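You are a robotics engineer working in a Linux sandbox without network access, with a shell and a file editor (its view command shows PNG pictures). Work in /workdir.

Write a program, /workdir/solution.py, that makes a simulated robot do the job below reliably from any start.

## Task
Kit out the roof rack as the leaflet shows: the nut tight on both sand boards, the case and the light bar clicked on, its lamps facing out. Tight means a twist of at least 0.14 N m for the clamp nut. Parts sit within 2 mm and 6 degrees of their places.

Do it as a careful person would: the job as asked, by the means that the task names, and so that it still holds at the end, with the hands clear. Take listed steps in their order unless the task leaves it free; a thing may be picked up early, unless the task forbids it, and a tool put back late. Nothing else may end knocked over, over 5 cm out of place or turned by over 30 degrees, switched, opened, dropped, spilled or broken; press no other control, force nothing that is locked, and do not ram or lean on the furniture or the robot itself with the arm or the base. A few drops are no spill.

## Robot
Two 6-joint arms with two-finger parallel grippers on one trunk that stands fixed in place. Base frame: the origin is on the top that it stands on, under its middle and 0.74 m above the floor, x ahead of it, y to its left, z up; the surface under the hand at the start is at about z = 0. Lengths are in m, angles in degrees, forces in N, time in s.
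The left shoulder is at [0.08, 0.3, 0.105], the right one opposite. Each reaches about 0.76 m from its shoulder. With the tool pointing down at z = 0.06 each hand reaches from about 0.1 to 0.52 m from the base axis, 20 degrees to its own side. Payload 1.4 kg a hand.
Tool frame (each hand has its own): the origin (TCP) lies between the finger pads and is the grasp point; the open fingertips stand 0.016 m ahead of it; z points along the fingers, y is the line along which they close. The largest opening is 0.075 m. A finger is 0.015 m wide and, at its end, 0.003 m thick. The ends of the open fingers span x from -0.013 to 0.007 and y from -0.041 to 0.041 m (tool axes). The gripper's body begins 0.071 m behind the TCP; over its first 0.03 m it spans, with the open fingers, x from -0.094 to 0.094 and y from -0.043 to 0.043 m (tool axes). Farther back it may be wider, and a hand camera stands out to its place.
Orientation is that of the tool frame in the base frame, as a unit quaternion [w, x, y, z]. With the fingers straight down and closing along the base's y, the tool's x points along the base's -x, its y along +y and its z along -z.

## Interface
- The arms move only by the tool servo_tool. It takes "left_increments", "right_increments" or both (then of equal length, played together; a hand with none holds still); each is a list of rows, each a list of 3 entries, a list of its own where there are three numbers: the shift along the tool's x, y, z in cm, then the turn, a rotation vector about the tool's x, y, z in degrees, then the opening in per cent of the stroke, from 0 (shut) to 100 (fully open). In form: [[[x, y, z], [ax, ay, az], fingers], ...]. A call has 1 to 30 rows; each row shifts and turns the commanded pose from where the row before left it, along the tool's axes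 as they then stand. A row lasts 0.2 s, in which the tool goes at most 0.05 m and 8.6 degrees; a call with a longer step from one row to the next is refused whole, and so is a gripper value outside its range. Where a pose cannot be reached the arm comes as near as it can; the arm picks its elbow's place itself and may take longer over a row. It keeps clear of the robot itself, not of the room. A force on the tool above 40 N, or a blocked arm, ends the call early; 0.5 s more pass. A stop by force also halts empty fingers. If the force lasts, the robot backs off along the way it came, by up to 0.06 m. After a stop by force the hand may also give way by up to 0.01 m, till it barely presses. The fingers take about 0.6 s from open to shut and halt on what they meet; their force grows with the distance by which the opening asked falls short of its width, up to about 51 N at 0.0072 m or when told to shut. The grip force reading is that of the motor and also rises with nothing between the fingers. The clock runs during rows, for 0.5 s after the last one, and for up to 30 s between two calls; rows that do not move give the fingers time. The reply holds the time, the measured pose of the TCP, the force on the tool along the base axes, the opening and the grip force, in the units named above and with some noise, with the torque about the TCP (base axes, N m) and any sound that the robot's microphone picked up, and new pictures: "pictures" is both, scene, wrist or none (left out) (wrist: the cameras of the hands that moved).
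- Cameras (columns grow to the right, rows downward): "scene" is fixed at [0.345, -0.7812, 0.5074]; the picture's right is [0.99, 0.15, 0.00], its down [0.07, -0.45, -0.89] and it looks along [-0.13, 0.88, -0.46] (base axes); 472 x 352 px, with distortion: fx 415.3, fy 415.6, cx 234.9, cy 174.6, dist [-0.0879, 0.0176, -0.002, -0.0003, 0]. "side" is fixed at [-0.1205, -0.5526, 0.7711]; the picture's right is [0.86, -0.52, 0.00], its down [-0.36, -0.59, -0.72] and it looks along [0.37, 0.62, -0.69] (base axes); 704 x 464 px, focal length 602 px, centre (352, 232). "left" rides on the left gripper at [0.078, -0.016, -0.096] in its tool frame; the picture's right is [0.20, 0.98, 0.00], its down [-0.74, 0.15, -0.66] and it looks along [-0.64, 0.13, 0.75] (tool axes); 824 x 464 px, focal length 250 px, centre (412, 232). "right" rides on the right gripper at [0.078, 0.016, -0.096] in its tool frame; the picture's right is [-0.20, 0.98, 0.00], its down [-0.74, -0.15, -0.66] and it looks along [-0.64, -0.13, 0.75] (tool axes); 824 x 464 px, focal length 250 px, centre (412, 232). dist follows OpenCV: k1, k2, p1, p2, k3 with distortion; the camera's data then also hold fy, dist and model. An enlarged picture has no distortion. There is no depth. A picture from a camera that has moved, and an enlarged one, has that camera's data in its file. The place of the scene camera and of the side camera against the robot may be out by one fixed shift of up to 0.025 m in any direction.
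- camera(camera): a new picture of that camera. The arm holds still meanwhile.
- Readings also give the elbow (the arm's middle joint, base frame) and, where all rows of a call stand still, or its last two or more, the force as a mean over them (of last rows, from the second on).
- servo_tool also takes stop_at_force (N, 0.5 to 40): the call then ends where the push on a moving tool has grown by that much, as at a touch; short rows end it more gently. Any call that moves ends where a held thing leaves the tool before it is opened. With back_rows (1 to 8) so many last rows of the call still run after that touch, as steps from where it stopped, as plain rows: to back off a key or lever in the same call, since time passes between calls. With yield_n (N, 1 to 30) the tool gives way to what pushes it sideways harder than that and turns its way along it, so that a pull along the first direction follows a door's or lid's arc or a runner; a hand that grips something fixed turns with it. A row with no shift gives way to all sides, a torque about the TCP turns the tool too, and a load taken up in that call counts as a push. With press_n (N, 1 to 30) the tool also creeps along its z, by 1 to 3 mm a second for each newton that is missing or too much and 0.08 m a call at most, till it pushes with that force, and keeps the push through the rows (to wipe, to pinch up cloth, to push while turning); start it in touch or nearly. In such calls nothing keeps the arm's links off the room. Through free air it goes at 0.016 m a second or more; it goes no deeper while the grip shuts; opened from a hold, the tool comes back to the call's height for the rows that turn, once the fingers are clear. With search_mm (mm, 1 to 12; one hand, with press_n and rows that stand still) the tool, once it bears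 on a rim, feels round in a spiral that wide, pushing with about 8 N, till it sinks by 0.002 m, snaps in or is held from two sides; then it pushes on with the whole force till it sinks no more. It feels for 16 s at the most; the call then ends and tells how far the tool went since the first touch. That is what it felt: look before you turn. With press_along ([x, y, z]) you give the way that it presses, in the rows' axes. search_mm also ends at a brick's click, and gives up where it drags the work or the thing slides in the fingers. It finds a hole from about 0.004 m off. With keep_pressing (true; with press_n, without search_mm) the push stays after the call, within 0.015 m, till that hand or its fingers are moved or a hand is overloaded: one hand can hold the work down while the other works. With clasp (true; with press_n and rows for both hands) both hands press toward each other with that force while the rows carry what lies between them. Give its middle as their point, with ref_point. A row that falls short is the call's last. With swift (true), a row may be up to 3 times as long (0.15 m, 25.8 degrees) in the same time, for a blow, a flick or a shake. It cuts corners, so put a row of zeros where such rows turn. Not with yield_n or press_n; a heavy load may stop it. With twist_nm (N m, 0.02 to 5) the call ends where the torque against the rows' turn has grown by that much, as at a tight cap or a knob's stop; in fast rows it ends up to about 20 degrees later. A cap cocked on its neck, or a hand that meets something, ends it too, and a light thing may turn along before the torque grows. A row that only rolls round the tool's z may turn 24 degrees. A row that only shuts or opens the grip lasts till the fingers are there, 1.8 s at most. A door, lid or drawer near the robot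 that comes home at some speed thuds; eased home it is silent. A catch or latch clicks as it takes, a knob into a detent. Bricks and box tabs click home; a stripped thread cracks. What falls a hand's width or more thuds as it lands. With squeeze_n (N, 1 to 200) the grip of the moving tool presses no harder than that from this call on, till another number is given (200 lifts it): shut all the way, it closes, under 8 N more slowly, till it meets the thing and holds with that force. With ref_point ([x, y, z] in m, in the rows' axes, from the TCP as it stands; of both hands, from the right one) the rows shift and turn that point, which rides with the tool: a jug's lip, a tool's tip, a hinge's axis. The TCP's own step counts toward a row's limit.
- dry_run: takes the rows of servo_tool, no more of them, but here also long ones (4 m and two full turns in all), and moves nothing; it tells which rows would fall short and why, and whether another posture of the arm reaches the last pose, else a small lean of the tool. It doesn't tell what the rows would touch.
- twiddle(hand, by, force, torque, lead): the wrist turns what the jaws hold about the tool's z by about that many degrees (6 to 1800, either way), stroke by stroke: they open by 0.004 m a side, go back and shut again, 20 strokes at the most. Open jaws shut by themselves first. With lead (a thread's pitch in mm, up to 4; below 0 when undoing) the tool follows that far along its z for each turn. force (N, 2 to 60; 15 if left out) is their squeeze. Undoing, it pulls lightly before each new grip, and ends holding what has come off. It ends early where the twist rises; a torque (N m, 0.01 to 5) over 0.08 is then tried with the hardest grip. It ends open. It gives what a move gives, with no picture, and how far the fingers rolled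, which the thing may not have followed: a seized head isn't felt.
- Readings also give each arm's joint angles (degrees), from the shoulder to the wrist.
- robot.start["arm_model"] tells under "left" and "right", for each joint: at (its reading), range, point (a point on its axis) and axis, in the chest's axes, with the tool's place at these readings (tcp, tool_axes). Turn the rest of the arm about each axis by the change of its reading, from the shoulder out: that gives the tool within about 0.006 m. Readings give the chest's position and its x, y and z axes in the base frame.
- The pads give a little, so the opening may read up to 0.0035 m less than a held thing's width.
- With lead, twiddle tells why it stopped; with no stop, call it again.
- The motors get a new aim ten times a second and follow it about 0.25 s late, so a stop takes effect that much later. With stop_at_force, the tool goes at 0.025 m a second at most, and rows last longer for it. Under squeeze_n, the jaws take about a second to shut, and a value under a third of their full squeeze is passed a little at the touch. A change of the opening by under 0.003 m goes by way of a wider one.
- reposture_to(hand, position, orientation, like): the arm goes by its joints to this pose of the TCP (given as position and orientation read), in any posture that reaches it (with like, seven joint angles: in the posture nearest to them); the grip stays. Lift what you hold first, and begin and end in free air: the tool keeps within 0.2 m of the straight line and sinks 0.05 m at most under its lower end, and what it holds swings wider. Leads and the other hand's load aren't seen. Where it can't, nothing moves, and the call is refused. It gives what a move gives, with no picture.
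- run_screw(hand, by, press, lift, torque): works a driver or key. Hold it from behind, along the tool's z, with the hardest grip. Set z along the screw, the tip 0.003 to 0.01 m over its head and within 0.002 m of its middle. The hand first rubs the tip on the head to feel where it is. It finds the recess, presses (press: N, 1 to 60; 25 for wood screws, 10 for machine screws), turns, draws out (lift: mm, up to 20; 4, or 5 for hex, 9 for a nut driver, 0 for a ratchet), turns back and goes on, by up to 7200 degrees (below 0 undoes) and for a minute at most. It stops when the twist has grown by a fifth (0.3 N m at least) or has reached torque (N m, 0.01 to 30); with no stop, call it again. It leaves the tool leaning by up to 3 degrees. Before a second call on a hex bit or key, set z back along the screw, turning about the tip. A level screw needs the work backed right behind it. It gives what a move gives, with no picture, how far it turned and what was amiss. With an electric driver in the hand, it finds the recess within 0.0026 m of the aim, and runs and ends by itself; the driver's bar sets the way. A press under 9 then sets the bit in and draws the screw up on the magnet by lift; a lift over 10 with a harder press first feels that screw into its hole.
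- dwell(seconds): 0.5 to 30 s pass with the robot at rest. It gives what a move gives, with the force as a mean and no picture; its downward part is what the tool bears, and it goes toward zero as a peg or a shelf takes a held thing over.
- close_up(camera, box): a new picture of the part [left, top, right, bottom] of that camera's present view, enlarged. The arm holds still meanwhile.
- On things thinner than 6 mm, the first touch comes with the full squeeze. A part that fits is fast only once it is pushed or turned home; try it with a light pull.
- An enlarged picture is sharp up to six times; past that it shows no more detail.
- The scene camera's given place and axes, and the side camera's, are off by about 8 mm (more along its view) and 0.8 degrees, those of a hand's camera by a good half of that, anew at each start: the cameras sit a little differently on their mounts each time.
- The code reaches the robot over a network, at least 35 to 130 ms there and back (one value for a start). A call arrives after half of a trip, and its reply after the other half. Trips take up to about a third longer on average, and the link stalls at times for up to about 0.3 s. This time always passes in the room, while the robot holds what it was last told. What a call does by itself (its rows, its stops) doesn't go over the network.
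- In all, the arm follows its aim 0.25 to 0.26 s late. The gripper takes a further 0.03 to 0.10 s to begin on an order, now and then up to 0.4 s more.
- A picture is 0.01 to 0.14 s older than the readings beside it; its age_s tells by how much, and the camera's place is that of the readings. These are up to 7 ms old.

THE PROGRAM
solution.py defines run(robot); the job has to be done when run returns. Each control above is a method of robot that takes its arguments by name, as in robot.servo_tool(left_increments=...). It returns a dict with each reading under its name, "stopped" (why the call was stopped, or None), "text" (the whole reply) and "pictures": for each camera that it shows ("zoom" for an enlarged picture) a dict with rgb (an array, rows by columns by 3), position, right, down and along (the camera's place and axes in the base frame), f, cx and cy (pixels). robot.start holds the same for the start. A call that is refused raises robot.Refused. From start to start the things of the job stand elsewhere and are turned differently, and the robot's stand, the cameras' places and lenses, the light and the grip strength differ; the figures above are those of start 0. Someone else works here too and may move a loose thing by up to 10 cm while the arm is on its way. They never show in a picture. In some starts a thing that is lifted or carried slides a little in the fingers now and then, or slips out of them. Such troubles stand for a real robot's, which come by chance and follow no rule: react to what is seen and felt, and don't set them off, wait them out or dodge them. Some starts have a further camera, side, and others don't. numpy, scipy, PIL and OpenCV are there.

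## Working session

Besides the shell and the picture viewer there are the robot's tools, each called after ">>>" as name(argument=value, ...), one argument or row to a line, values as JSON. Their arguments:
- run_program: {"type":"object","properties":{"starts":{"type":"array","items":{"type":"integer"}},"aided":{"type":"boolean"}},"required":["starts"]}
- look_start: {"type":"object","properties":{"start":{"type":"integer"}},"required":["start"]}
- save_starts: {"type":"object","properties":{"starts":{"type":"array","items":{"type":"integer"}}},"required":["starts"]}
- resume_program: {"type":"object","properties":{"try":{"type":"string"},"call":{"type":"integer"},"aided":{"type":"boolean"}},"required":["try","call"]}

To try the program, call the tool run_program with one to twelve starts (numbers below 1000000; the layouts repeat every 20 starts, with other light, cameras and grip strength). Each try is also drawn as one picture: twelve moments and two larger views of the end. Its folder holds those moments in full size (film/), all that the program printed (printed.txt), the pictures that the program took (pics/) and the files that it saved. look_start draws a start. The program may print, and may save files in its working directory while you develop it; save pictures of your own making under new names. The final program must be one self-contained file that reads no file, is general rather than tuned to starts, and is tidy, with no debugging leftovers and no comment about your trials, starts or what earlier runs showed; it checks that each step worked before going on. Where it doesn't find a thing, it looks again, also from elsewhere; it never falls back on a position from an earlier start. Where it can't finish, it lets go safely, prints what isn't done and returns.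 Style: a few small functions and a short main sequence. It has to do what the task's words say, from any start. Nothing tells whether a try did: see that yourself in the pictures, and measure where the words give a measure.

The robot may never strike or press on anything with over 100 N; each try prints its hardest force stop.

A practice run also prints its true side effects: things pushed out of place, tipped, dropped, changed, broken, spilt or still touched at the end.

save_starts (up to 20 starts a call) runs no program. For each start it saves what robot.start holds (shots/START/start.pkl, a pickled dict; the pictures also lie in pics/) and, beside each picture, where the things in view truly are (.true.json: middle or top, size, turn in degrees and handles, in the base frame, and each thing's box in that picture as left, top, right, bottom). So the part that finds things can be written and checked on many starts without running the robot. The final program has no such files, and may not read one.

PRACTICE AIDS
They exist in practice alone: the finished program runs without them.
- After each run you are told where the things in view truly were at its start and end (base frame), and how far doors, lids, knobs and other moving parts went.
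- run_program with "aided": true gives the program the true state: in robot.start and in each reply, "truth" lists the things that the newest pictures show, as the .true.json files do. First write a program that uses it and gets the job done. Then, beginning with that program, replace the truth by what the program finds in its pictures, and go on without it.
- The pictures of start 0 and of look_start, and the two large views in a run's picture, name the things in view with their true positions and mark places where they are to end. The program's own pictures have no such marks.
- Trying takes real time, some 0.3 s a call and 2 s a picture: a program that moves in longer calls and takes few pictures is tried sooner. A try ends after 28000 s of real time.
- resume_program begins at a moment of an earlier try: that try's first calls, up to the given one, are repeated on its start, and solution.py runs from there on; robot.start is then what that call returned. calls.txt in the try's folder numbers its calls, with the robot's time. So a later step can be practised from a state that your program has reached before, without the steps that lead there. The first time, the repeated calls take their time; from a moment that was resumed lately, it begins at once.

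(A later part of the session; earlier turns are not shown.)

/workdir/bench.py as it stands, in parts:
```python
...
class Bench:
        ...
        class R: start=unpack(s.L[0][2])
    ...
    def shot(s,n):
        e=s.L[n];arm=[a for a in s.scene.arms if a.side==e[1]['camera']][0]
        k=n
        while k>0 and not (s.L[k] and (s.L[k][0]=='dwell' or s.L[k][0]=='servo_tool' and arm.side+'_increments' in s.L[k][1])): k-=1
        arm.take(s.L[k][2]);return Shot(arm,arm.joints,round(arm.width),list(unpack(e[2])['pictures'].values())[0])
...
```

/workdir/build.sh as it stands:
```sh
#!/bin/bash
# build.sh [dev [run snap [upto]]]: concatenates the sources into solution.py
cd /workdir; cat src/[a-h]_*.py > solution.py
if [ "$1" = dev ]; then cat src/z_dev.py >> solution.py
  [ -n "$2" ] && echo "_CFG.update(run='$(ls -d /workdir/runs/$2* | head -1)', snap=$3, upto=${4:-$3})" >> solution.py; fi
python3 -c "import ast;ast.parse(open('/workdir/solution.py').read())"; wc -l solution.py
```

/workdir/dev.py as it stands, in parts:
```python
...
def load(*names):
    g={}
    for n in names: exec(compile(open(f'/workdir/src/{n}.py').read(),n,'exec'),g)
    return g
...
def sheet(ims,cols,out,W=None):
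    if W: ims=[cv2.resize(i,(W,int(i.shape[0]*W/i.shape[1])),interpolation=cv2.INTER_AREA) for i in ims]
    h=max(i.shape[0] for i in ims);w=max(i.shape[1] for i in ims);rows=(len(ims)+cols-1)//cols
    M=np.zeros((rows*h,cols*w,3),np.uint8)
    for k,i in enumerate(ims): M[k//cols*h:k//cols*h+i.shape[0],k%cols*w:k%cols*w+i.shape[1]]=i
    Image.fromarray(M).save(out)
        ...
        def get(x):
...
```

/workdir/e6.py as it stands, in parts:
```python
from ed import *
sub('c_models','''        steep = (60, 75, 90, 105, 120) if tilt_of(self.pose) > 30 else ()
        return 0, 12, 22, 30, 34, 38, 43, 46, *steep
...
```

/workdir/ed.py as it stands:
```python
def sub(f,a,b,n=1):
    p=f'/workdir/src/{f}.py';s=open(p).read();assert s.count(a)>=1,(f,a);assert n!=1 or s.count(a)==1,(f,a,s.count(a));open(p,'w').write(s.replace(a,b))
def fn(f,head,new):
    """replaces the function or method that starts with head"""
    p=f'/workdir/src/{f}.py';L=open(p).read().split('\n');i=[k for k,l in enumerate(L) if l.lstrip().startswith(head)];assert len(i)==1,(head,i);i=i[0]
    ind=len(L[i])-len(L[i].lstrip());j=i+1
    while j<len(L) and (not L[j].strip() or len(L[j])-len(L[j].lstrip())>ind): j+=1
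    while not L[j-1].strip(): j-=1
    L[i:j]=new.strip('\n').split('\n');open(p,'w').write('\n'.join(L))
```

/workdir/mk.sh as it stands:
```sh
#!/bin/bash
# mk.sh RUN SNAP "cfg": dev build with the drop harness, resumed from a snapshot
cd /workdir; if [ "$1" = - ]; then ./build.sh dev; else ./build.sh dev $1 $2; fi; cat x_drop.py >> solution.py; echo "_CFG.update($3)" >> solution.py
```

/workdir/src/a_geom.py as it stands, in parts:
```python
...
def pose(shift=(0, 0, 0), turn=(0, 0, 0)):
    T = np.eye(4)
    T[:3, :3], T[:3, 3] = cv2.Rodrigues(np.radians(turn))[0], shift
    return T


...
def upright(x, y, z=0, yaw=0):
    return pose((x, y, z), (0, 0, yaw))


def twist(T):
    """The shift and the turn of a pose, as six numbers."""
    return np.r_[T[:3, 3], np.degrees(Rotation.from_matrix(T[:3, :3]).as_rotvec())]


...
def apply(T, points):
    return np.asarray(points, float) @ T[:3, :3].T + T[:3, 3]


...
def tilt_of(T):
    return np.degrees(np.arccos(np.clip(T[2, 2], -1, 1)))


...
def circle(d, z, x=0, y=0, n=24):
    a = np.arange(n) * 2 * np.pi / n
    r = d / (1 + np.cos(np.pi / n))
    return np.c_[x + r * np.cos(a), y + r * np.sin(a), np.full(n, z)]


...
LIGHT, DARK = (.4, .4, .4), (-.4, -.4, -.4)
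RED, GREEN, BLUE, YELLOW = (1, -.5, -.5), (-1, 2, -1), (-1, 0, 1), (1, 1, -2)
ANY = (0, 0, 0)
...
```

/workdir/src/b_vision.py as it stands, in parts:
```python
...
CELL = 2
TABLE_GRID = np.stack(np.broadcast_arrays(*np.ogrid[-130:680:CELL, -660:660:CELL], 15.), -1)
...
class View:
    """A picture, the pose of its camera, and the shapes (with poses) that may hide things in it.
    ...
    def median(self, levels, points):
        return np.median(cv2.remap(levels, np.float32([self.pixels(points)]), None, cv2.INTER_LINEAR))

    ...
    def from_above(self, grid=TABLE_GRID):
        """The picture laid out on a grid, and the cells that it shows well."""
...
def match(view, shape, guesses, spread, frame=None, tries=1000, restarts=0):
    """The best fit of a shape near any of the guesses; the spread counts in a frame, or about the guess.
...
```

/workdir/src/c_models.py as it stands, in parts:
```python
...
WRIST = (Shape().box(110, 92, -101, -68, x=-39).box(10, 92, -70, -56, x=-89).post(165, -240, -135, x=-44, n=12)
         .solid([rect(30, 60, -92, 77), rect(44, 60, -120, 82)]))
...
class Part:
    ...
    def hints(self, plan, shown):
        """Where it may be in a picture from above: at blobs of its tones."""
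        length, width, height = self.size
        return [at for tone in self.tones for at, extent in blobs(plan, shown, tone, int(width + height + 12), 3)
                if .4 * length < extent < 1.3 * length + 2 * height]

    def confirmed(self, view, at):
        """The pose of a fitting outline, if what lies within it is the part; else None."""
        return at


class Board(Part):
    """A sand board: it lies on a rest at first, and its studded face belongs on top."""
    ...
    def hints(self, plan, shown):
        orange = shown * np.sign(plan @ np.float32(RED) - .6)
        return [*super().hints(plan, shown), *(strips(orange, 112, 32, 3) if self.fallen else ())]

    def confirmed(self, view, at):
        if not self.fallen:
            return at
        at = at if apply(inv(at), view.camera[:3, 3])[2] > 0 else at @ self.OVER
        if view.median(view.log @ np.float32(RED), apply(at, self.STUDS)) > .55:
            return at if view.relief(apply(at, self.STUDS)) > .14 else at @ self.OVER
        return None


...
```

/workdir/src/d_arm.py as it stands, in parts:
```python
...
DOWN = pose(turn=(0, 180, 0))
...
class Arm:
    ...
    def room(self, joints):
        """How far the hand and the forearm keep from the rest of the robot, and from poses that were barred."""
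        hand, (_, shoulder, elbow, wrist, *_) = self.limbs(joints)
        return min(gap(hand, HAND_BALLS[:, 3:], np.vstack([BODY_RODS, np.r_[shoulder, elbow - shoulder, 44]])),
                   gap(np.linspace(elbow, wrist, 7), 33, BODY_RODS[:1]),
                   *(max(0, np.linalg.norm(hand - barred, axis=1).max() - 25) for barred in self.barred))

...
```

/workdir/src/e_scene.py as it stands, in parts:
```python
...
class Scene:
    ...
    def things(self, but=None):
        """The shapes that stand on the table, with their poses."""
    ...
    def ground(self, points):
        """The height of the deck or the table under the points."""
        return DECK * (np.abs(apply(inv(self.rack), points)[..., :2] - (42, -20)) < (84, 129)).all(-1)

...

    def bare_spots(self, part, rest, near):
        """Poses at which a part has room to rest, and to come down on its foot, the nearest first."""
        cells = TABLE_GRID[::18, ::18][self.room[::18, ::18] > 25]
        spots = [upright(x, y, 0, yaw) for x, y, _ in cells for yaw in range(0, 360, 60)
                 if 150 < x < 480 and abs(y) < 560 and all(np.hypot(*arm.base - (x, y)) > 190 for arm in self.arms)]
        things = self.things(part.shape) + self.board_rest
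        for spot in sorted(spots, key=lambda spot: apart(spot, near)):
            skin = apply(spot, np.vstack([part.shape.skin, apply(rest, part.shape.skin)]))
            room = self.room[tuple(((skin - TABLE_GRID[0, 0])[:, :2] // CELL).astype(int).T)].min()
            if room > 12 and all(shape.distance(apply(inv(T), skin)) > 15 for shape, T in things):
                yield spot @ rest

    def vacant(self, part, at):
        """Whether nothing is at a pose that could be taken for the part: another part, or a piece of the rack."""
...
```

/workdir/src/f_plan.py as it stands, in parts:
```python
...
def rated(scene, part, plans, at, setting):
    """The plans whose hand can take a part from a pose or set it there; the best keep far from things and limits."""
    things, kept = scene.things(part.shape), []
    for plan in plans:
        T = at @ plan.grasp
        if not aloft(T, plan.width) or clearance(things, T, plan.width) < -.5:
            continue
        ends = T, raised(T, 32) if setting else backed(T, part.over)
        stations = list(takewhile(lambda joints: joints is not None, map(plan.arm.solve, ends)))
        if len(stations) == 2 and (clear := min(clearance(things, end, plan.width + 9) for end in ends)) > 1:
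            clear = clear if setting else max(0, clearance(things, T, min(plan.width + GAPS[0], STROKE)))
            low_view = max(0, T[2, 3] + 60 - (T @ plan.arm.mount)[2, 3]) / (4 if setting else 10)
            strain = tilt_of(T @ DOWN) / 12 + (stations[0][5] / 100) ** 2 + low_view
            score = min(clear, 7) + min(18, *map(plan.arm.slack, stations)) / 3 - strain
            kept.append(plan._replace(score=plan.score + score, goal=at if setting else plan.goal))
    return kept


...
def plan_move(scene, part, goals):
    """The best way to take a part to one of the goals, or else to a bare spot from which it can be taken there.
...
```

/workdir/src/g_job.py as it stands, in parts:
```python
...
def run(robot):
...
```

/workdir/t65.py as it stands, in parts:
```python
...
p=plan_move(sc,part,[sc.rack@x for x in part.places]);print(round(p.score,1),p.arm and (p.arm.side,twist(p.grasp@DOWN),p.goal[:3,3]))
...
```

```bash
cd /workdir; cat lg.py | head -40; python3 lg.py 031_start75 3 600 120 124 133 143r 145 149r
```

```text
import pickle,cv2,numpy as np,sys,glob
def read(run):
    out=[]
    with open(glob.glob(f'/workdir/runs/{run}*/log.pkl')[0],'rb') as f:
        try:
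            while True: out.append(pickle.load(f))
        except EOFError: return out[:1]+[None]*out[0][1].get('n',0)+out[1:]
def pic(e): return cv2.imdecode(list(e[2]['pictures'].values())[0]['rgb'],1)
if __name__=='__main__':
    # lg.py run cols width n n n ... : montage of overlays or raw pictures
    from dev import sheet
    L=read(sys.argv[1]);ims=[]
    for a in sys.argv[4:]:
        n=int(a.rstrip('r'));f=[] if a.endswith('r') else glob.glob(f'/workdir/runs/{sys.argv[1]}*/ov_{n:04d}_*')
        im=cv2.imread(f[-1])[...,::-1] if f else np.uint8(255*(pic(L[n])/255.)**.7)
        im=np.ascontiguousarray(im)
        if not f: cv2.putText(im,str(n),(5,22),0,.7,(255,255,0),2)
        ims.append(im)
    sheet(ims,int(sys.argv[2]),'/workdir/pics/a.png',int(sys.argv[3]))
```

View /workdir/pics/a.png

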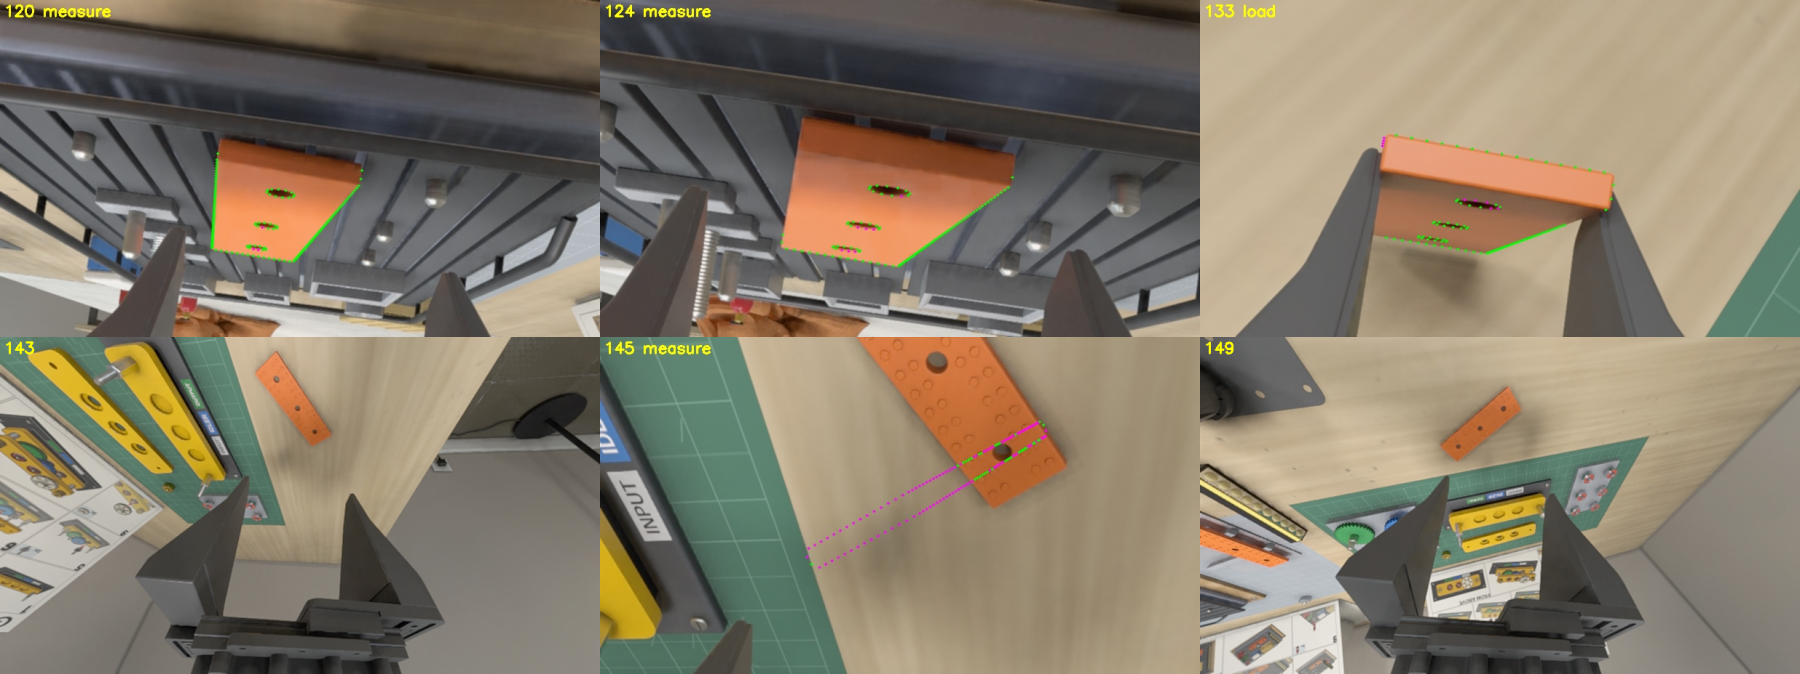

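```bash
cd /workdir; cat > t75.py <<'EOF'
from bench import *
b=Bench('031_start75',139);sc=b.scene;p=sc.parts[0];sh=b.shot(143);p.pose=None
view=sh.view(sc.things());grid=TABLE_GRID.copy();grid[...,2]+=sc.ground(grid);plan,shown=view.from_above(grid)
for at in p.hints(plan,shown):
    guesses=[at@upright(0,0,0,0)@rest for rest in p.rests]
    f=match(view,p.shape,guesses,(7,7,5,10,10,14),tries=300,restarts=40)
    print(twist(at),twist(f.pose),f[1:],p.confirmed(view,f.pose) is not None, sc.vacant(p,f.pose))
print(twist(sh.tool),p.mistaken)
EOF
python3 t75.py
```

```text
[300. 485.   0.   0.   0. 180.] [ 315.9  489.2   21.   -18.1    3.4 -176. ] (np.float64(0.4523389547544457), np.float64(41.91927670463167), np.float64(1.0)) True [(1, -0.5, -0.5)]
[290. 542.   0.   0.   0.  90.] [302.2 546.6  21.4   7.    1.6  92.3] (np.float64(0.5323198931976074), np.float64(76.75290908406633), np.float64(1.0)) True [(1, -0.5, -0.5)]
[292. 568.   0.   0.   0.  90.] [300.5 571.8  22.6  71.   69.7  68.5] (np.float64(0.5542633721645591), np.float64(75.23974589993188), np.float64(1.0)) True [(1, -0.5, -0.5)]
[294. 594.   0.   0.   0.  90.] [302.  602.7  20.2 -11.7  -0.1  82.5] (np.float64(0.521580017277965), np.float64(60.9739239152061), np.float64(1.0)) True [(1, -0.5, -0.5)]
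[131.3 538.7 160.  -99.7 135.1  12.5] []
```

```bash
cd /workdir; cat > t76.py <<'EOF'
from bench import *
out=pickle.load(open('faces.pkl','rb'));R=[]
for name,n,tilt,pic,cam,tool,w,T in out:
    v=View(pic,cam);R.append([v.median(v.log@np.float32(t),apply(T,Board.STUDS)) for t in (RED,(1,-1,0))])
np.set_printoptions(precision=2);print(len(R),np.percentile(R,[0,2,10,50,90,100],axis=0).T)
b=Bench('031_start75',139);sh=b.shot(143);v=sh.view()
for nm,P in (('yellow',(302,546,20)),('wood',(100,480,0)),('board',(143,559,5))):
    print(nm,[round(float(v.median(v.log@np.float32(t),circle(8,P[2],*P[:2]))),2) for t in (RED,(1,-1,0))])
EOF
python3 t76.py
```

```text
99 [[0.68 0.88 0.97 1.12 1.22 1.29]
 [0.51 0.64 0.68 0.77 0.82 0.85]]
yellow [1.17, 0.27]
wood [0.0, 0.0]
board [1.16, 0.77]
```

```bash
cd /workdir; python3 - <<'EOF'
from ed import *
sub('a_geom','RED, GREEN, BLUE, YELLOW = (1, -.5, -.5), (-1, 2, -1), (-1, 0, 1), (1, 1, -2)','RED, GREEN, BLUE, YELLOW, ORANGE = (1, -.5, -.5), (-1, 2, -1), (-1, 0, 1), (1, 1, -2), (1, -1, 0)')
sub('c_models','np.sign(plan @ np.float32(RED) - .6)','np.sign(plan @ np.float32(ORANGE) - .45)')
sub('c_models','view.log @ np.float32(RED), apply(at, self.STUDS)) > .55','view.log @ np.float32(ORANGE), apply(at, self.STUDS)) > .42')
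sub('e_scene','''    def bare_spots(self''','''    def bare(self, points):
        """How far the points keep, seen from above, from anything on the table."""
        cells = np.clip((points - TABLE_GRID[0, 0])[:, :2] // CELL, 0, np.subtract(self.room.shape, 1))
        return self.room[tuple(cells.astype(int).T)].min(initial=np.inf)

    def bare_spots(self''')
sub('e_scene','''            room = self.room[tuple(((skin - TABLE_GRID[0, 0])[:, :2] // CELL).astype(int).T)].min()
            if room > 12 and''','''            if self.bare(skin) > 12 and''')
sub('f_plan','''            strain = tilt_of(T @ DOWN) / 12 + (stations[0][5] / 100) ** 2 + low_view
''','''            wrist = apply(T, WRIST.skin)
            crowded = scene.bare(wrist[wrist[:, 2] < 50]) < 5
            strain = tilt_of(T @ DOWN) / 12 + (stations[0][5] / 100) ** 2 + low_view + 6 * crowded
''')
EOF
cat > t77.py <<'EOF'
from bench import *
import cProfile,pstats
b=Bench('031_start75',103);sc=b.scene;p=sc.parts[0];p.pose=pose((338.7,-18.6,36.2),(135.9,117.6,.2))
cProfile.run('plan=plan_move(sc,p,[sc.rack@q for q in p.places])','/tmp/p');pstats.Stats('/tmp/p').sort_stats('cumtime').print_stats(14)
print(plan.score,twist(plan.goal))
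cv2.imwrite('pics/a.png',np.uint8(np.clip(sc.room*6,0,255))[::-1,::-1])
EOF
python3 t77.py | cut -c1-150 | tail -22
```

```text
   Ordered by: cumulative time
   List reduced from 208 to 14 due to restriction <14>

   ncalls  tottime  percall  cumtime  percall filename:lineno(function)
        1    0.000    0.000  145.257  145.257 {built-in method builtins.exec}
        1    0.000    0.000  145.257  145.257 <string>:1(<module>)
        1    0.016    0.016  145.256  145.256 f_plan:140(plan_move)
      410    1.020    0.002  143.832    0.351 f_plan:100(rated)
    30377    2.193    0.000   69.751    0.002 f_plan:12(clearance)
    13273    0.525    0.000   62.571    0.005 d_arm:115(solve)
   256668    0.918    0.000   62.079    0.000 f_plan:17(<genexpr>)
     8071    2.432    0.000   50.004    0.006 d_arm:83(converge)
   231439    0.502    0.000   39.896    0.000 a_geom:188(distance)
   231439   20.502    0.000   39.117    0.000 a_geom:183(distances)
    53335    9.809    0.000   33.770    0.001 d_arm:72(forward)
329323/251539    0.424    0.000   21.524    0.000 {built-in method builtins.min}
     8334    0.049    0.000   21.198    0.003 f_plan:109(<genexpr>)
  2179748   19.302    0.000   19.302    0.000 {method 'reduce' of 'numpy.ufunc' objects}


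-15.52984871775162 [141.8 556.   50.8 -33.9 -58.7 -53.2]
```

View /workdir/pics/a.png

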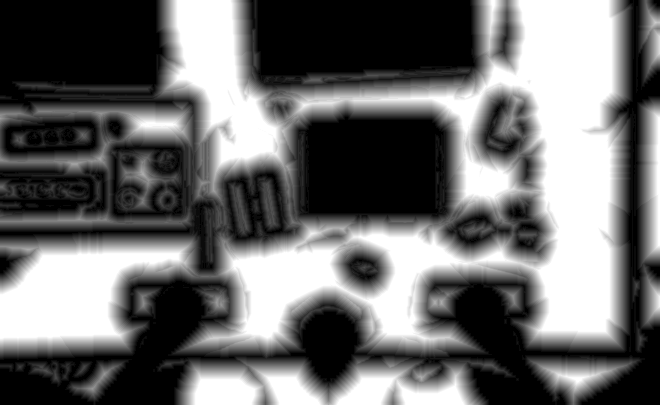

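```bash
cd /workdir; python3 - <<'EOF'
import glob,pickle,cv2,numpy as np
from dev import sheet
ims={}
for d in sorted(glob.glob('runs/02[68]*')+glob.glob('runs/030*')):
    s=int(d.split('start')[1]);f=sorted(glob.glob(d+'/snap_*'))
    if not f: continue
    r=pickle.load(open(f[0],'rb'))['scene'].get('room')
    if r is None or np.ndim(r)<2: continue
    im=cv2.cvtColor(np.ascontiguousarray(np.uint8(np.clip(r*6,0,255))[::-1,::-1]),cv2.COLOR_GRAY2RGB)
    cv2.rectangle(im,(50,100),(610,265),(255,0,0),2);cv2.putText(im,str(s%20),(5,30),0,1,(255,255,0),2);ims[s%20]=im
sheet([ims[k] for k in sorted(ims)],5,'pics/a.png',340)
EOF
```

```text
(no output)
```

View /workdir/pics/a.png

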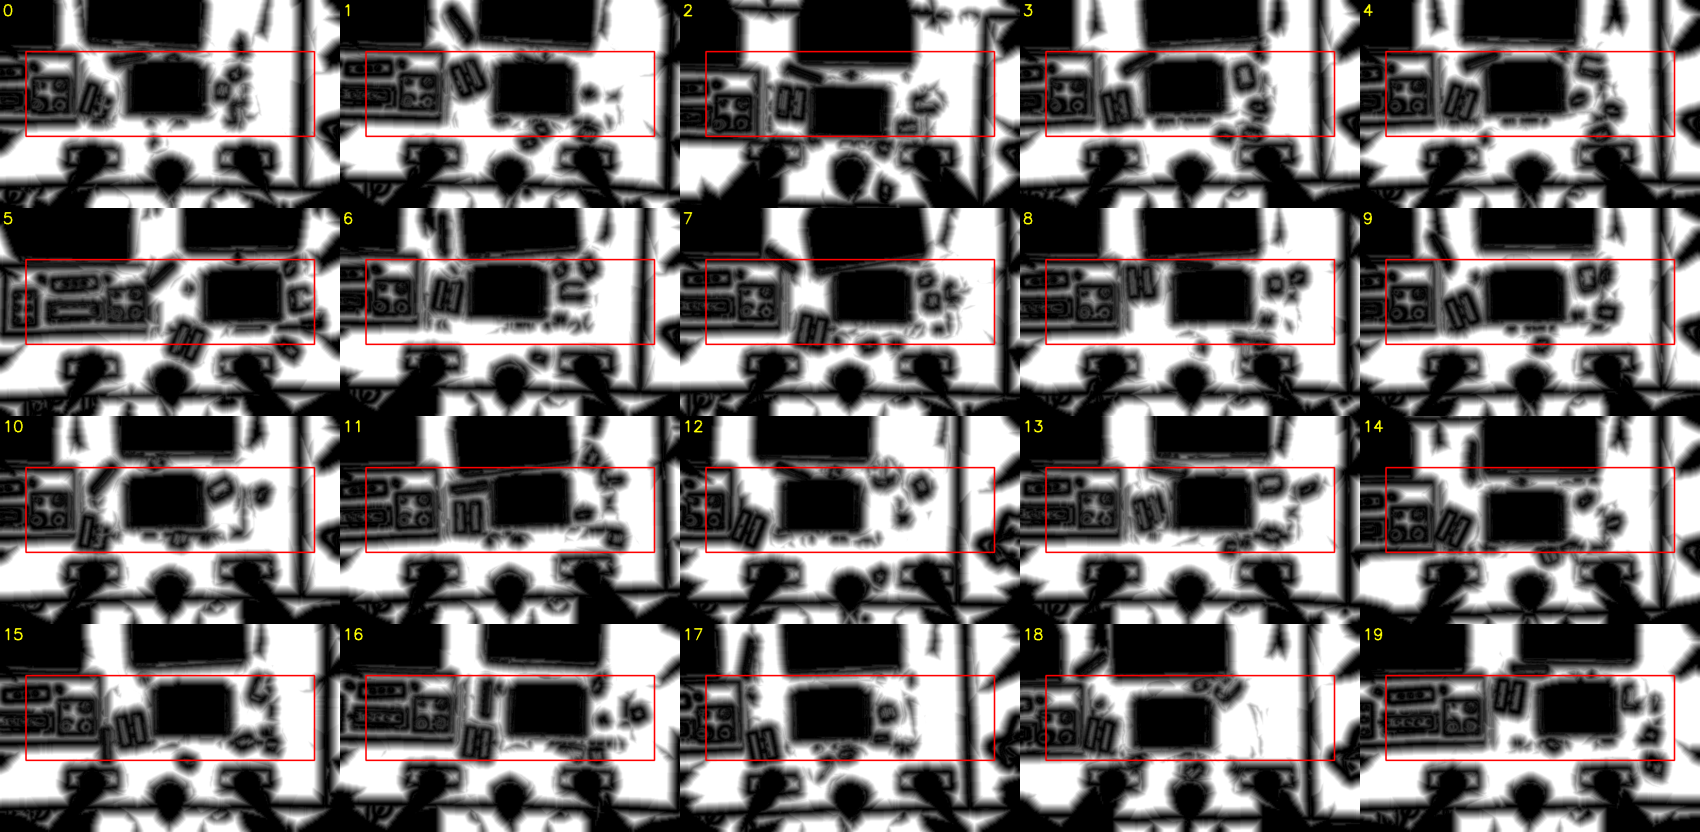

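```bash
cd /workdir; python3 - <<'EOF'
import glob,pickle,cv2,numpy as np
from devs import *
ims={}
for d in sorted(glob.glob('runs/02[68]*')+glob.glob('runs/030*')):
    s=int(d.split('start')[1]);f=sorted(glob.glob(d+'/snap_*'))
    if not f: continue
    st=pickle.load(open(f[-1],'rb'))['scene'];r=st.get('room')
    if r is None or np.ndim(r)<2: continue
    labels=cv2.connectedComponents(np.uint8(r>12))[1]
    near=np.linalg.norm(TABLE_GRID-apply(st['rack'],(42,-20,0)),axis=2)<220
    table=np.isin(labels,labels[near])&(r>25)
    im=np.dstack([np.uint8(np.clip(r*6,0,255))]*3);im[table]=(0,200,0);im=np.ascontiguousarray(im[::-1,::-1])
    cv2.rectangle(im,(50,100),(610,265),(255,0,0),2);cv2.putText(im,str(s),(5,30),0,1,(255,255,0),2);ims[s]=im
sheet([ims[k] for k in sorted(ims)],6,'pics/a.png',290)
EOF
```

```text
(no output)
```

View /workdir/pics/a.png

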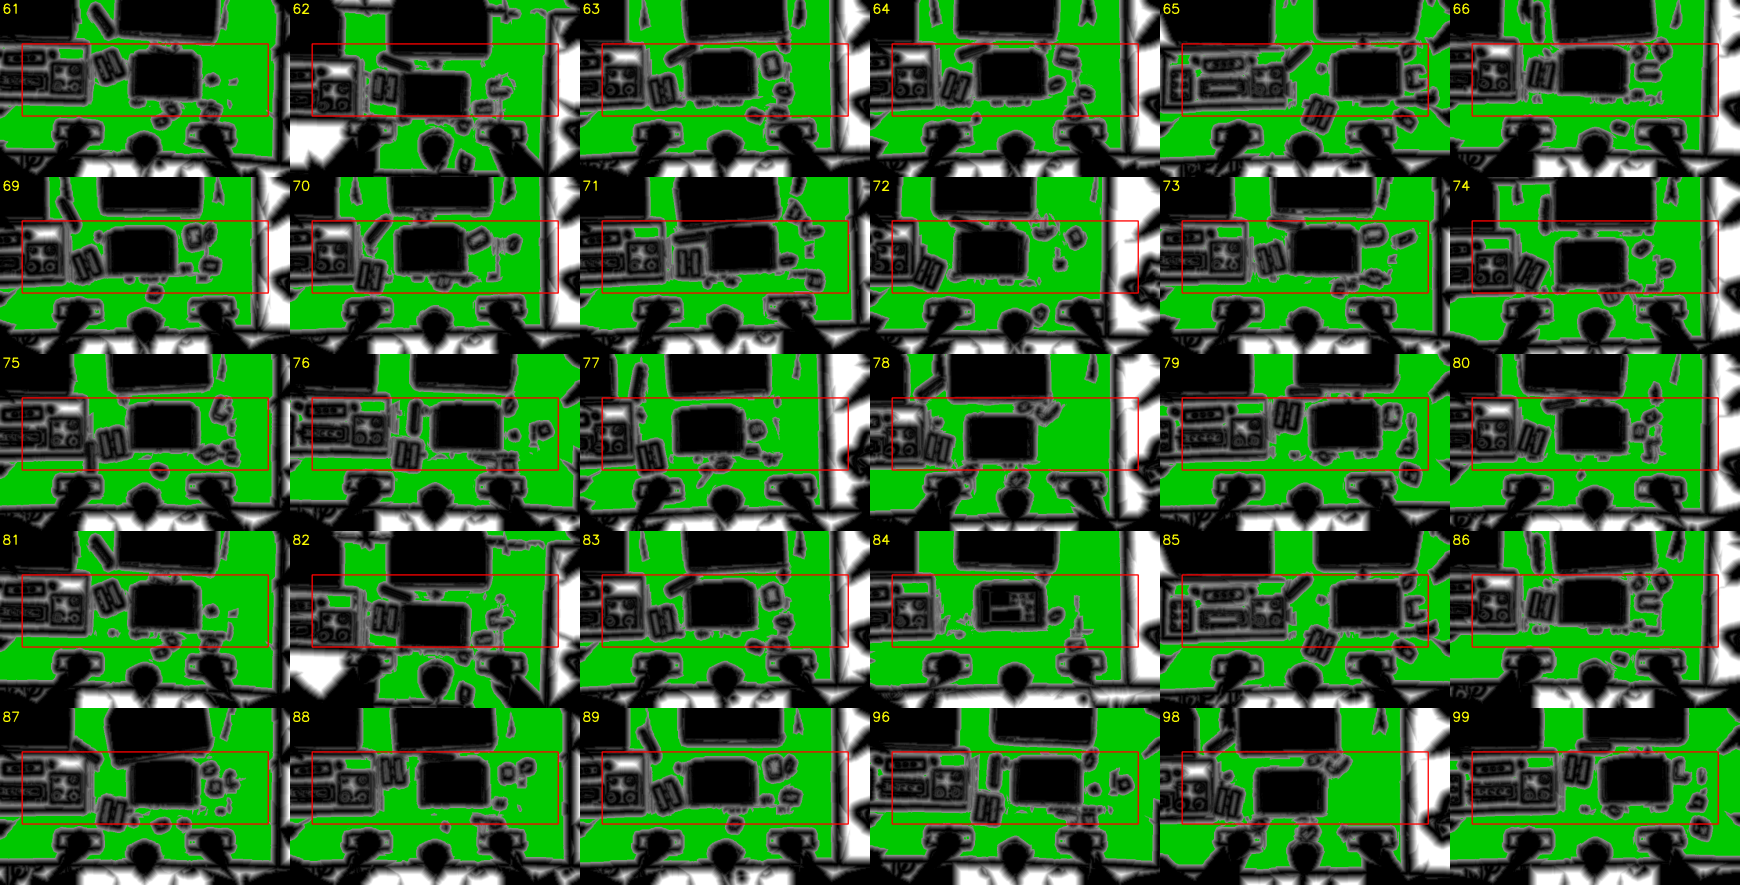

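```bash
cd /workdir; python3 - <<'EOF'
from ed import *
sub('e_scene','''        cells = TABLE_GRID[::18, ::18][self.room[::18, ::18] > 25]
''','''        areas = cv2.connectedComponents(np.uint8(self.room > 12))[1]
        table = np.isin(areas, areas[np.linalg.norm(TABLE_GRID - apply(self.rack, (42, -20, 0)), axis=2) < 220])
        cells = TABLE_GRID[::18, ::18][(table & (self.room > 25))[::18, ::18]]
''')
sub('e_scene','''"""Poses at which a part has room to rest, and to come down on its foot, the nearest first."""''','''"""Poses on the rack's table at which a part has room to rest and to come down on its foot, the nearest first."""''')
EOF
./mk.sh 030_start74 133 "p=0,parts=1,tries=4"
```

```text
1693 solution.py
```

>>> resume_program(
  try="030_start74",
  call=133,
  aided=true,
)

```text
start 74: the program ran to its end; ended at 293 s after 49 calls; force stops 0; side effects: none; picture: runs/032_start74/film.png
truly, at the start (base frame, m): sand board middle [0.255, 0.317, 0.017], turned -27.0 degrees; sand board middle [0.229, 0.266, 0.017], turned -27.0 degrees; model jerry can middle [0.342, -0.217, 0.024], turned 130.0 degrees; model jerry can middle [0.253, -0.322, 0.024], turned 153.0 degrees; model extinguisher middle [0.417, 0.026, 0.022], turned 6.0 degrees; model cool box middle [0.133, -0.075, 0.016], turned -160.0 degrees; clamp nut middle [0.171, 0.164, 0.006], turned -20.0 degrees; model cargo case middle [0.136, -0.164, 0.015], turned -153.0 degrees; light bar middle [0.51, 0.211, 0.011], turned -94.0 degrees; spur gear middle [0.301, 0.422, 0.02], turned -90.0 degrees; board rest middle [0.242, 0.291, 0.007], turned -27.0 degrees; output gear middle [0.225, 0.422, 0.027], turned -90.0 degrees; gear block middle [0.263, 0.46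, 0.006], turned -90.0 degrees; input gear middle [0.301, 0.498, 0.032], turned -90.0 degrees; thumb nut middle [0.373, 0.53, 0.006], turned -90.0 degrees; idler gear middle [0.225, 0.498, 0.027], turned -90.0 degrees
truly, at the end (base frame, m): sand board middle [0.255, 0.317, 0.017], turned -27.0 degrees; sand board middle [0.237, 0.035, 0.037], turned -90.0 degrees; model jerry can middle [0.342, -0.217, 0.024], turned 130.0 degrees; model jerry can middle [0.253, -0.322, 0.024], turned 153.0 degrees; model extinguisher middle [0.417, 0.026, 0.022], turned 6.0 degrees; model cool box middle [0.133, -0.075, 0.016], turned -160.0 degrees; clamp nut middle [0.171, 0.164, 0.006], turned -20.0 degrees; model cargo case middle [0.136, -0.164, 0.015], turned -153.0 degrees; light bar middle [0.51, 0.211, 0.011], turned -94.0 degrees; idler gear middle [0.225, 0.498, 0.027], turned -90.0 degrees; input gear middle [0.301, 0.498, 0.032], turned -90.0 degrees; gear block middle [0.263, 0.46, 0.006], turned -90.0 degrees; output gear middle [0.225, 0.422, 0.027], turned -90.0 degrees; spur gear middle [0.301, 0.422, 0.02], turned -90.0 degrees; top plate middle [0.355, 0.66, 0.005], turned -87.0 degrees; board rest middle [0.242, 0.291, 0.007], turned -27.0 degrees
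[]
```

```bash
cd /workdir; cut -c1-260 runs/032_start74/log.txt | grep -v "   move\| off " | head -90
```

```text
[133|181s] #### MOUNT first sand board
[143|205s]    measure share 1.00 n 162 seen 1.00 [278.7 191.2  -2.1   0.2  -0.3  -5.7] True
[143|205s]  = inspect left
[143|205s]    FOUND [278.7 191.2  -2.1   0.2  -0.3  -5.7] tilt 0 TRUTH [(143, array([255., 317.,  17.]), -27.0, 0), (143, array([280., 186.,   3.]), -7.0, 0)]
[143|209s] PLAN first sand board [278.7 191.2  -2.1   0.2  -0.3  -5.7] 18.9 ('left', array([-0. ,  0. , 17.2,  0. , -0. ,  0. ]), array([240.2,  37.5,  34. ,   0. ,   0. , -89.3]))
[146|219s]    measure share 0.97 n 139 seen 1.00 [278.1 190.7  -2.8   0.6  -0.1  -5.8] True
[149|223s]    measure share 1.00 n 140 seen 1.00 [278.1 190.7  -2.6   0.3  -0.   -6. ] True
[151|228s]    CALL servo_tool {'squeeze_n': 30} t 252.8 [([0.2793, 0.1844, 0.0165], [0.0, -1.1, 3.5], 0.03, 19.0)] | stopped: None | 
[154|232s]    CALL dwell {'seconds': 0.7} t 256.1 [] | stopped: None | 
[155|234s]    load share 1.00 n 108 seen 0.75 tool in part [ 0.6  0.1 17.5 -0.4 -0.4  0.2] w 31.6
[155|234s]  = pick 
[158|244s]    load share 1.00 n 108 seen 0.75 tool in part [ 0.6  0.1 17.4 -0.4 -0.4  0.2] w 31.6
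[160|248s]    rack share 0.90 n 400 seen 0.36 [ 0.7 -2.9  0.3 -0.1 -0.3 -0.2] LOAD AT [ 0.4  6.4 47.5  0.8 -0.7  0.9]
[164|255s]    load share 1.00 n 108 seen 0.75 tool in part [ 0.6  0.1 17.4 -0.3 -0.5  0.1] w 31.6
[166|259s]    rack share 0.91 n 411 seen 0.40 [-0.2 -2.1  0.1 -0.1 -0.2  0.1] LOAD AT [ 1.  -0.9 26.4  0.1 -0.  -0.3]
[168|266s]    CALL servo_tool {'press_n': 5} t 275.2 [([0.2331, 0.0309, 0.0521], [0.0, -2.1, 6.5], -0.01, -28.3)] | stopped: None | 
[170|269s]    load share 0.99 n 88 seen 0.62 tool in part [ 0.6  0.1 17.4 -0.3 -0.3  0.1] w 31.6
[172|272s]    rack share 0.92 n 393 seen 0.43 [ 0.4 -2.5 -0.4 -0.1 -0.4  0.1] LOAD AT [-0.3 -0.5  0.1 -0.2 -0.1 -0. ]
[172|272s]  = seat 
[173|275s]    CALL servo_tool {'press_n': 1} t 279.5 [([0.2332, 0.031, 0.0522], [-1.7, -1.3, 4.0], 0.01, -28.3)] | stopped: None | 
[178|281s]    rack share 0.90 n 466 seen 0.47 [-0.1 -2.7  0.9 -0.  -0.2 -0.1]
[180|284s]    measure share 0.95 n 119 seen 0.88 [236.9  37.7  34.7  -0.   -0.6 -89.4] True
[180|284s]  = sits True
[182|290s] END 292.6
```

```bash
cd /workdir; ./mk.sh 030_start75 126 "p=0,parts=1,tries=5"
```

```text
1693 solution.py
```

>>> resume_program(
  try="030_start75",
  call=126,
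  aided=true,
)

```text
start 75: the program ran to its end; ended at 599 s after 175 calls; force stops 0; side effects: none; picture: runs/033_start75/film.png
truly, at the start (base frame, m): sand board middle [0.252, 0.175, 0.017], turned 10.0 degrees; sand board middle [0.263, 0.117, 0.017], turned 10.0 degrees; model jerry can middle [0.202, -0.392, 0.024], turned 170.0 degrees; model jerry can middle [0.132, -0.068, 0.024], turned 53.0 degrees; model extinguisher middle [0.248, -0.37, 0.022], turned -143.0 degrees; model cool box middle [0.214, -0.287, 0.016], turned 114.0 degrees; clamp nut middle [0.467, 0.097, 0.006], turned 173.0 degrees; model cargo case middle [0.415, -0.348, 0.015], turned -19.0 degrees; light bar middle [0.198, 0.245, 0.011], turned -89.0 degrees; spur gear middle [0.351, 0.322, 0.02], turned -90.0 degrees; input gear middle [0.351, 0.398, 0.032], turned -90.0 degrees; gear block middle [0.313, 0.36, 0.006], turned -90.0 degrees; output gear middle [0.275, 0.322, 0.027], turned -90.0 degrees; thumb nut middle [0.423, 0.43, 0.006], turned -90.0 degrees; idler gear middle [0.275, 0.398, 0.027], turned -90.0 degrees; board rest middle [0.257, 0.146, 0.007], turned 10.0 degrees
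truly, at the end (base frame, m): sand board middle [0.252, 0.175, 0.017], turned 10.0 degrees; sand board middle [0.287, -0.065, 0.037], turned -90.0 degrees; model jerry can middle [0.202, -0.392, 0.024], turned 170.0 degrees; model jerry can middle [0.132, -0.068, 0.024], turned 53.0 degrees; model extinguisher middle [0.248, -0.37, 0.022], turned -143.0 degrees; model cool box middle [0.214, -0.287, 0.016], turned 114.0 degrees; clamp nut middle [0.467, 0.097, 0.006], turned 173.0 degrees; model cargo case middle [0.415, -0.348, 0.015], turned -19.0 degrees; light bar middle [0.198, 0.245, 0.011], turned -89.0 degrees; idler gear middle [0.275, 0.398, 0.027], turned -90.0 degrees; input gear middle [0.351, 0.398, 0.032], turned -90.0 degrees; gear block middle [0.313, 0.36, 0.006], turned -90.0 degrees; top plate middle [0.405, 0.56, 0.005], turned -87.0 degrees; output gear middle [0.275, 0.322, 0.027], turned -90.0 degrees; spur gear middle [0.351, 0.322, 0.02], turned -90.0 degrees; bearing board middle [0.31, 0.76, 0.008], turned -90.0 degrees
[]
```

```bash
cd /workdir; cut -c1-260 runs/033_start75/log.txt | grep -v "   move\| off \|load share\|rack share" | head -90
```

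```text
[126|47s] #### MOUNT first sand board
[132|71s]    measure share 0.70 n 113 seen 1.00 [380.9  77.5   2.   -1.5   7.7 179.3] True
[132|71s]  = inspect 
[138|95s]    measure share 0.71 n 114 seen 1.00 [380.6  77.1   3.1  -0.1   8.3 179.5] True
[138|95s]  = inspect 
[227|357s]    measure share 0.96 n 134 seen 1.00 [337.4 -17.4  32.5  -0.4  -0.1  82.1] True
[229|361s]  = inspect right
[229|361s]    FOUND [338.4 -18.6  37.  135.6 117.5  -0.1] tilt 179 TRUTH [(229, array([252., 175.,  17.]), 10.0, 0), (229, array([330., -18.,  32.]), -98.0, 180)]
[229|495s] PLAN first sand board [338.4 -18.6  37.  135.6 117.5  -0.1] -14.7 ('left', array([ 52.7,   0. , -11.2,  -0. , 134. ,   0. ]), array([141.8, 556. ,  50.8, -33.9, -58.7, -53.2]))
[233|531s]    measure share 0.93 n 41 seen 0.91 [337.3 -20.   34.3 135.6 117.9  -0.2] True
[239|541s]    measure share 0.92 n 37 seen 0.61 [338.3 -19.9  34.3 135.5 118.1  -0.1] True
[241|546s]    CALL servo_tool {'squeeze_n': 30} t 492.0 [([0.3415, 0.0354, 0.0427], [-0.8, 0.6, 0.7], 0.04, -59.5)] | stopped: None | 
[244|550s]    CALL dwell {'seconds': 0.7} t 495.4 [] | stopped: None | 
[245|552s]  = pick 
[252|576s]    CALL servo_tool {'press_n': 3} t 511.9 [([0.158, 0.5295, 0.0986], [0.8, 0.6, 4.2], 0.01, -75.5)] | stopped: None | 
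[253|578s]    CALL servo_tool {'press_n': 1} t 513.3 [([0.158, 0.5295, 0.0986], [1.4, -0.3, 3.5], 0.03, -75.5)] | stopped: None | 
[255|581s]  = set_aside 
[255|581s] #### MOUNT first sand board
[262|604s]    measure share 0.95 n 161 seen 1.00 [141.9 547.6  -3.4   4.7  -1.6 119.1] True
[262|604s]  = inspect left
[262|604s]    FOUND [141.9 547.6  -3.4   4.7  -1.6 119.1] tilt 4 TRUTH [(262, array([252., 175.,  17.]), 10.0, 0), (262, array([142., 547.,   3.]), 120.0, 0)]
[262|610s] PLAN first sand board [141.9 547.6  -3.4   4.7  -1.6 119.1] 18.6 ('left', array([ -2.2,   0. ,  17.8,   0. , -12. ,   0. ]), array([296.5, -65.6,  34. ,  -0. ,  -0. , -90.3]))
[265|618s]    measure share 1.00 n 126 seen 1.00 [143.6 549.   -0.3   2.5  -0.  119.3] True
[268|621s]    measure share 1.00 n 119 seen 1.00 [142.9 549.1  -0.4   2.3  -0.  119.5] True
[270|624s]    CALL servo_tool {'squeeze_n': 30} t 552.9 [([0.1426, 0.539, 0.0188], [0.8, -2.6, 4.7], 0.07, 45.5)] | stopped: None | 
[273|628s]  = pick 
[288|669s]    CALL servo_tool {'press_n': 5} t 582.7 [([0.2918, -0.059, 0.0528], [3.0, -6.4, 6.7], 0.06, -33.2)] | stopped: None | 
[292|676s]  = seat 
[293|678s]    CALL servo_tool {'press_n': 1} t 587.3 [([0.2919, -0.059, 0.0528], [1.6, -4.3, 5.7], 0.03, -33.2)] | stopped: None | 
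[299|687s]    measure share 1.00 n 94 seen 0.80 [295.7 -65.9  34.7  -0.3  -0.4 -90.2] True
[299|687s]  = sits True
[301|693s] END 599.4
```

```bash
cd /workdir; sed -i 's/            drop = part.name in _RND\[.todo.\]/            drop = part.name in _RND["todo"]; part.misses = _CFG.get("misses", 0)/' x_drop.py; grep -n "drop = part" x_drop.py; ./mk.sh 030_start74 133 "p=0,parts=1,tries=2,misses=5"
```

```text
44:            drop = part.name in _RND["todo"]; part.misses = _CFG.get("misses", 0)
1693 solution.py
```

>>> resume_program(
  try="030_start74",
  call=133,
  aided=true,
)

```text
start 74: the program ran to its end; ended at 335 s after 63 calls; force stops 0; side effects: none; picture: runs/034_start74/film.png
truly, at the start (base frame, m): sand board middle [0.255, 0.317, 0.017], turned -27.0 degrees; sand board middle [0.229, 0.266, 0.017], turned -27.0 degrees; model jerry can middle [0.342, -0.217, 0.024], turned 130.0 degrees; model jerry can middle [0.253, -0.322, 0.024], turned 153.0 degrees; model extinguisher middle [0.417, 0.026, 0.022], turned 6.0 degrees; model cool box middle [0.133, -0.075, 0.016], turned -160.0 degrees; clamp nut middle [0.171, 0.164, 0.006], turned -20.0 degrees; model cargo case middle [0.136, -0.164, 0.015], turned -153.0 degrees; light bar middle [0.51, 0.211, 0.011], turned -94.0 degrees; spur gear middle [0.301, 0.422, 0.02], turned -90.0 degrees; board rest middle [0.242, 0.291, 0.007], turned -27.0 degrees; output gear middle [0.225, 0.422, 0.027], turned -90.0 degrees; gear block middle [0.263, 0.46, 0.006], turned -90.0 degrees; input gear middle [0.301, 0.498, 0.032], turned -90.0 degrees; thumb nut middle [0.373, 0.53, 0.006], turned -90.0 degrees; idler gear middle [0.225, 0.498, 0.027], turned -90.0 degrees
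truly, at the end (base frame, m): sand board middle [0.255, 0.317, 0.017], turned -27.0 degrees; sand board middle [0.238, 0.035, 0.037], turned -91.0 degrees; model jerry can middle [0.342, -0.217, 0.024], turned 130.0 degrees; model jerry can middle [0.253, -0.322, 0.024], turned 153.0 degrees; model extinguisher middle [0.417, 0.026, 0.022], turned 6.0 degrees; model cool box middle [0.133, -0.075, 0.016], turned -160.0 degrees; clamp nut middle [0.171, 0.164, 0.006], turned -20.0 degrees; model cargo case middle [0.136, -0.164, 0.015], turned -153.0 degrees; light bar middle [0.51, 0.211, 0.011], turned -94.0 degrees; idler gear middle [0.225, 0.498, 0.027], turned -90.0 degrees; input gear middle [0.301, 0.498, 0.032], turned -90.0 degrees; gear block middle [0.263, 0.46, 0.006], turned -90.0 degrees; output gear middle [0.225, 0.422, 0.027], turned -90.0 degrees; spur gear middle [0.301, 0.422, 0.02], turned -90.0 degrees; thumb nut middle [0.373, 0.53, 0.006], turned -90.0 degrees; top plate middle [0.355, 0.66, 0.005], turned -87.0 degrees
[]
```

```bash
cd /workdir; cut -c1-260 $(ls -d runs/*_start74 | tail -1)/log.txt | grep -v " off \|load share\|rack share" | head -50
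```

```text
[133|1s] #### MOUNT first sand board
[143|23s]    measure share 1.00 n 161 seen 1.00 [278.4 191.2  -2.1   0.2  -0.1  -5.8] True
[143|23s]  = inspect left
[143|23s]    FOUND [278.4 191.2  -2.1   0.2  -0.1  -5.8] tilt 0 TRUTH [(143, array([255., 317.,  17.]), -27.0, 0), (143, array([280., 186.,   3.]), -7.0, 0)]
[143|28s] PLAN first sand board [278.4 191.2  -2.1   0.2  -0.1  -5.8] 18.9 ('left', array([-0. ,  0. , 17.2,  0. , -0. ,  0. ]), array([240.2,  37.5,  34. ,   0. ,   0. , -89.3]))
[143|46s] DRAG first sand board [278.4 191.2  -2.1   0.2  -0.1  -5.8] 8.7 ('left', array([278.4, 191.2,  19.3,  -0. ,  -0. , -26.5]), array([26., 15.,  0.]))
[145|65s]        move 1.5 miss [-0.6 -0.8 -0.7]
[146|67s]    CALL servo_tool {'press_n': 4} t 264.4 [([0.2786, 0.1828, 0.0218], [1.7, -0.8, 7.2], 0.02, 1.6)] | stopped: None | 
[147|71s]    CALL servo_tool {'press_n': 4} t 266.8 [([0.2918, 0.1947, 0.0213], [-4.3, -1.4, 5.9], 0.03, -2.5)] | stopped: None | 
[148|72s]        move 3 miss [  6.    2.2 -14.9]
[149|73s]        move 3 miss [2.3 2.6 0.7]
[149|73s] #### MOUNT first sand board
[155|88s]    measure share 1.00 n 167 seen 1.00 [289.  202.5  -2.6   0.4   0.3  -5.6] True
[155|88s]  = inspect left
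[155|88s]    FOUND [289.  202.5  -2.6   0.4   0.3  -5.6] tilt 0 TRUTH [(155, array([255., 317.,  17.]), -27.0, 0), (155, array([291., 196.,   3.]), -6.0, 0)]
[155|93s] PLAN first sand board [289.  202.5  -2.6   0.4   0.3  -5.6] 21.4 ('left', array([-0. ,  0. , 17.2,  0. , -0. ,  0. ]), array([240.2,  37.5,  34. ,   0. ,   0. , -89.3]))
[158|101s]    measure share 0.95 n 137 seen 1.00 [288.7 200.3  -3.    0.6  -0.   -5.9] True
[159|103s]        move 1.5 miss [-0.8  0.  -0. ]
[161|105s]    CALL dwell {'seconds': 0.7} t 292.4 [] | stopped: None | 
[162|108s]    measure share 1.00 n 138 seen 1.00 [288.8 201.   -2.5   0.3   0.   -5.7] True
[163|109s]        move 1.5 miss [ 1.3 -0.1  0.7]
[164|110s]        move 1.5 miss [ 0.2 -0.5  0.8]
[166|113s]    measure share 1.00 n 140 seen 1.00 [288.9 201.   -2.6   0.3  -0.   -5.7] True
[167|114s]        move 2 miss [ 0.5 -0.5  0.8]
[168|117s]    CALL servo_tool {'squeeze_n': 30} t 300.9 [([0.2903, 0.1938, 0.0162], [1.5, -2.2, 3.9], 0.01, 16.4)] | stopped: None | 
[169|119s]        move 3 miss [-4.   2.1 -8.1]
[171|122s]  = pick 
[177|139s]        move 1.5 miss [-0.1  0.2  0.8]
[182|149s]    CALL servo_tool {'press_n': 5} t 318.4 [([0.2334, 0.0306, 0.0522], [-0.2, -1.9, 5.7], 0.03, -28.8)] | stopped: None | 
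[186|155s]  = seat 
[187|157s]    CALL servo_tool {'press_n': 1} t 322.6 [([0.2334, 0.0307, 0.0523], [0.4, -1.4, 5.5], 0.04, -28.8)] | stopped: None | 
[189|159s]        move 3 miss [ -0.8   2.8 -14.3]
[190|160s]        move 3 miss [ 0.6 -0.3 -1.5]
[194|166s]    measure share 0.94 n 116 seen 0.87 [237.4  37.1  34.6  -0.2  -0.6 -89.9] True
[194|166s]  = sits True
[196|171s] END 335.1
```

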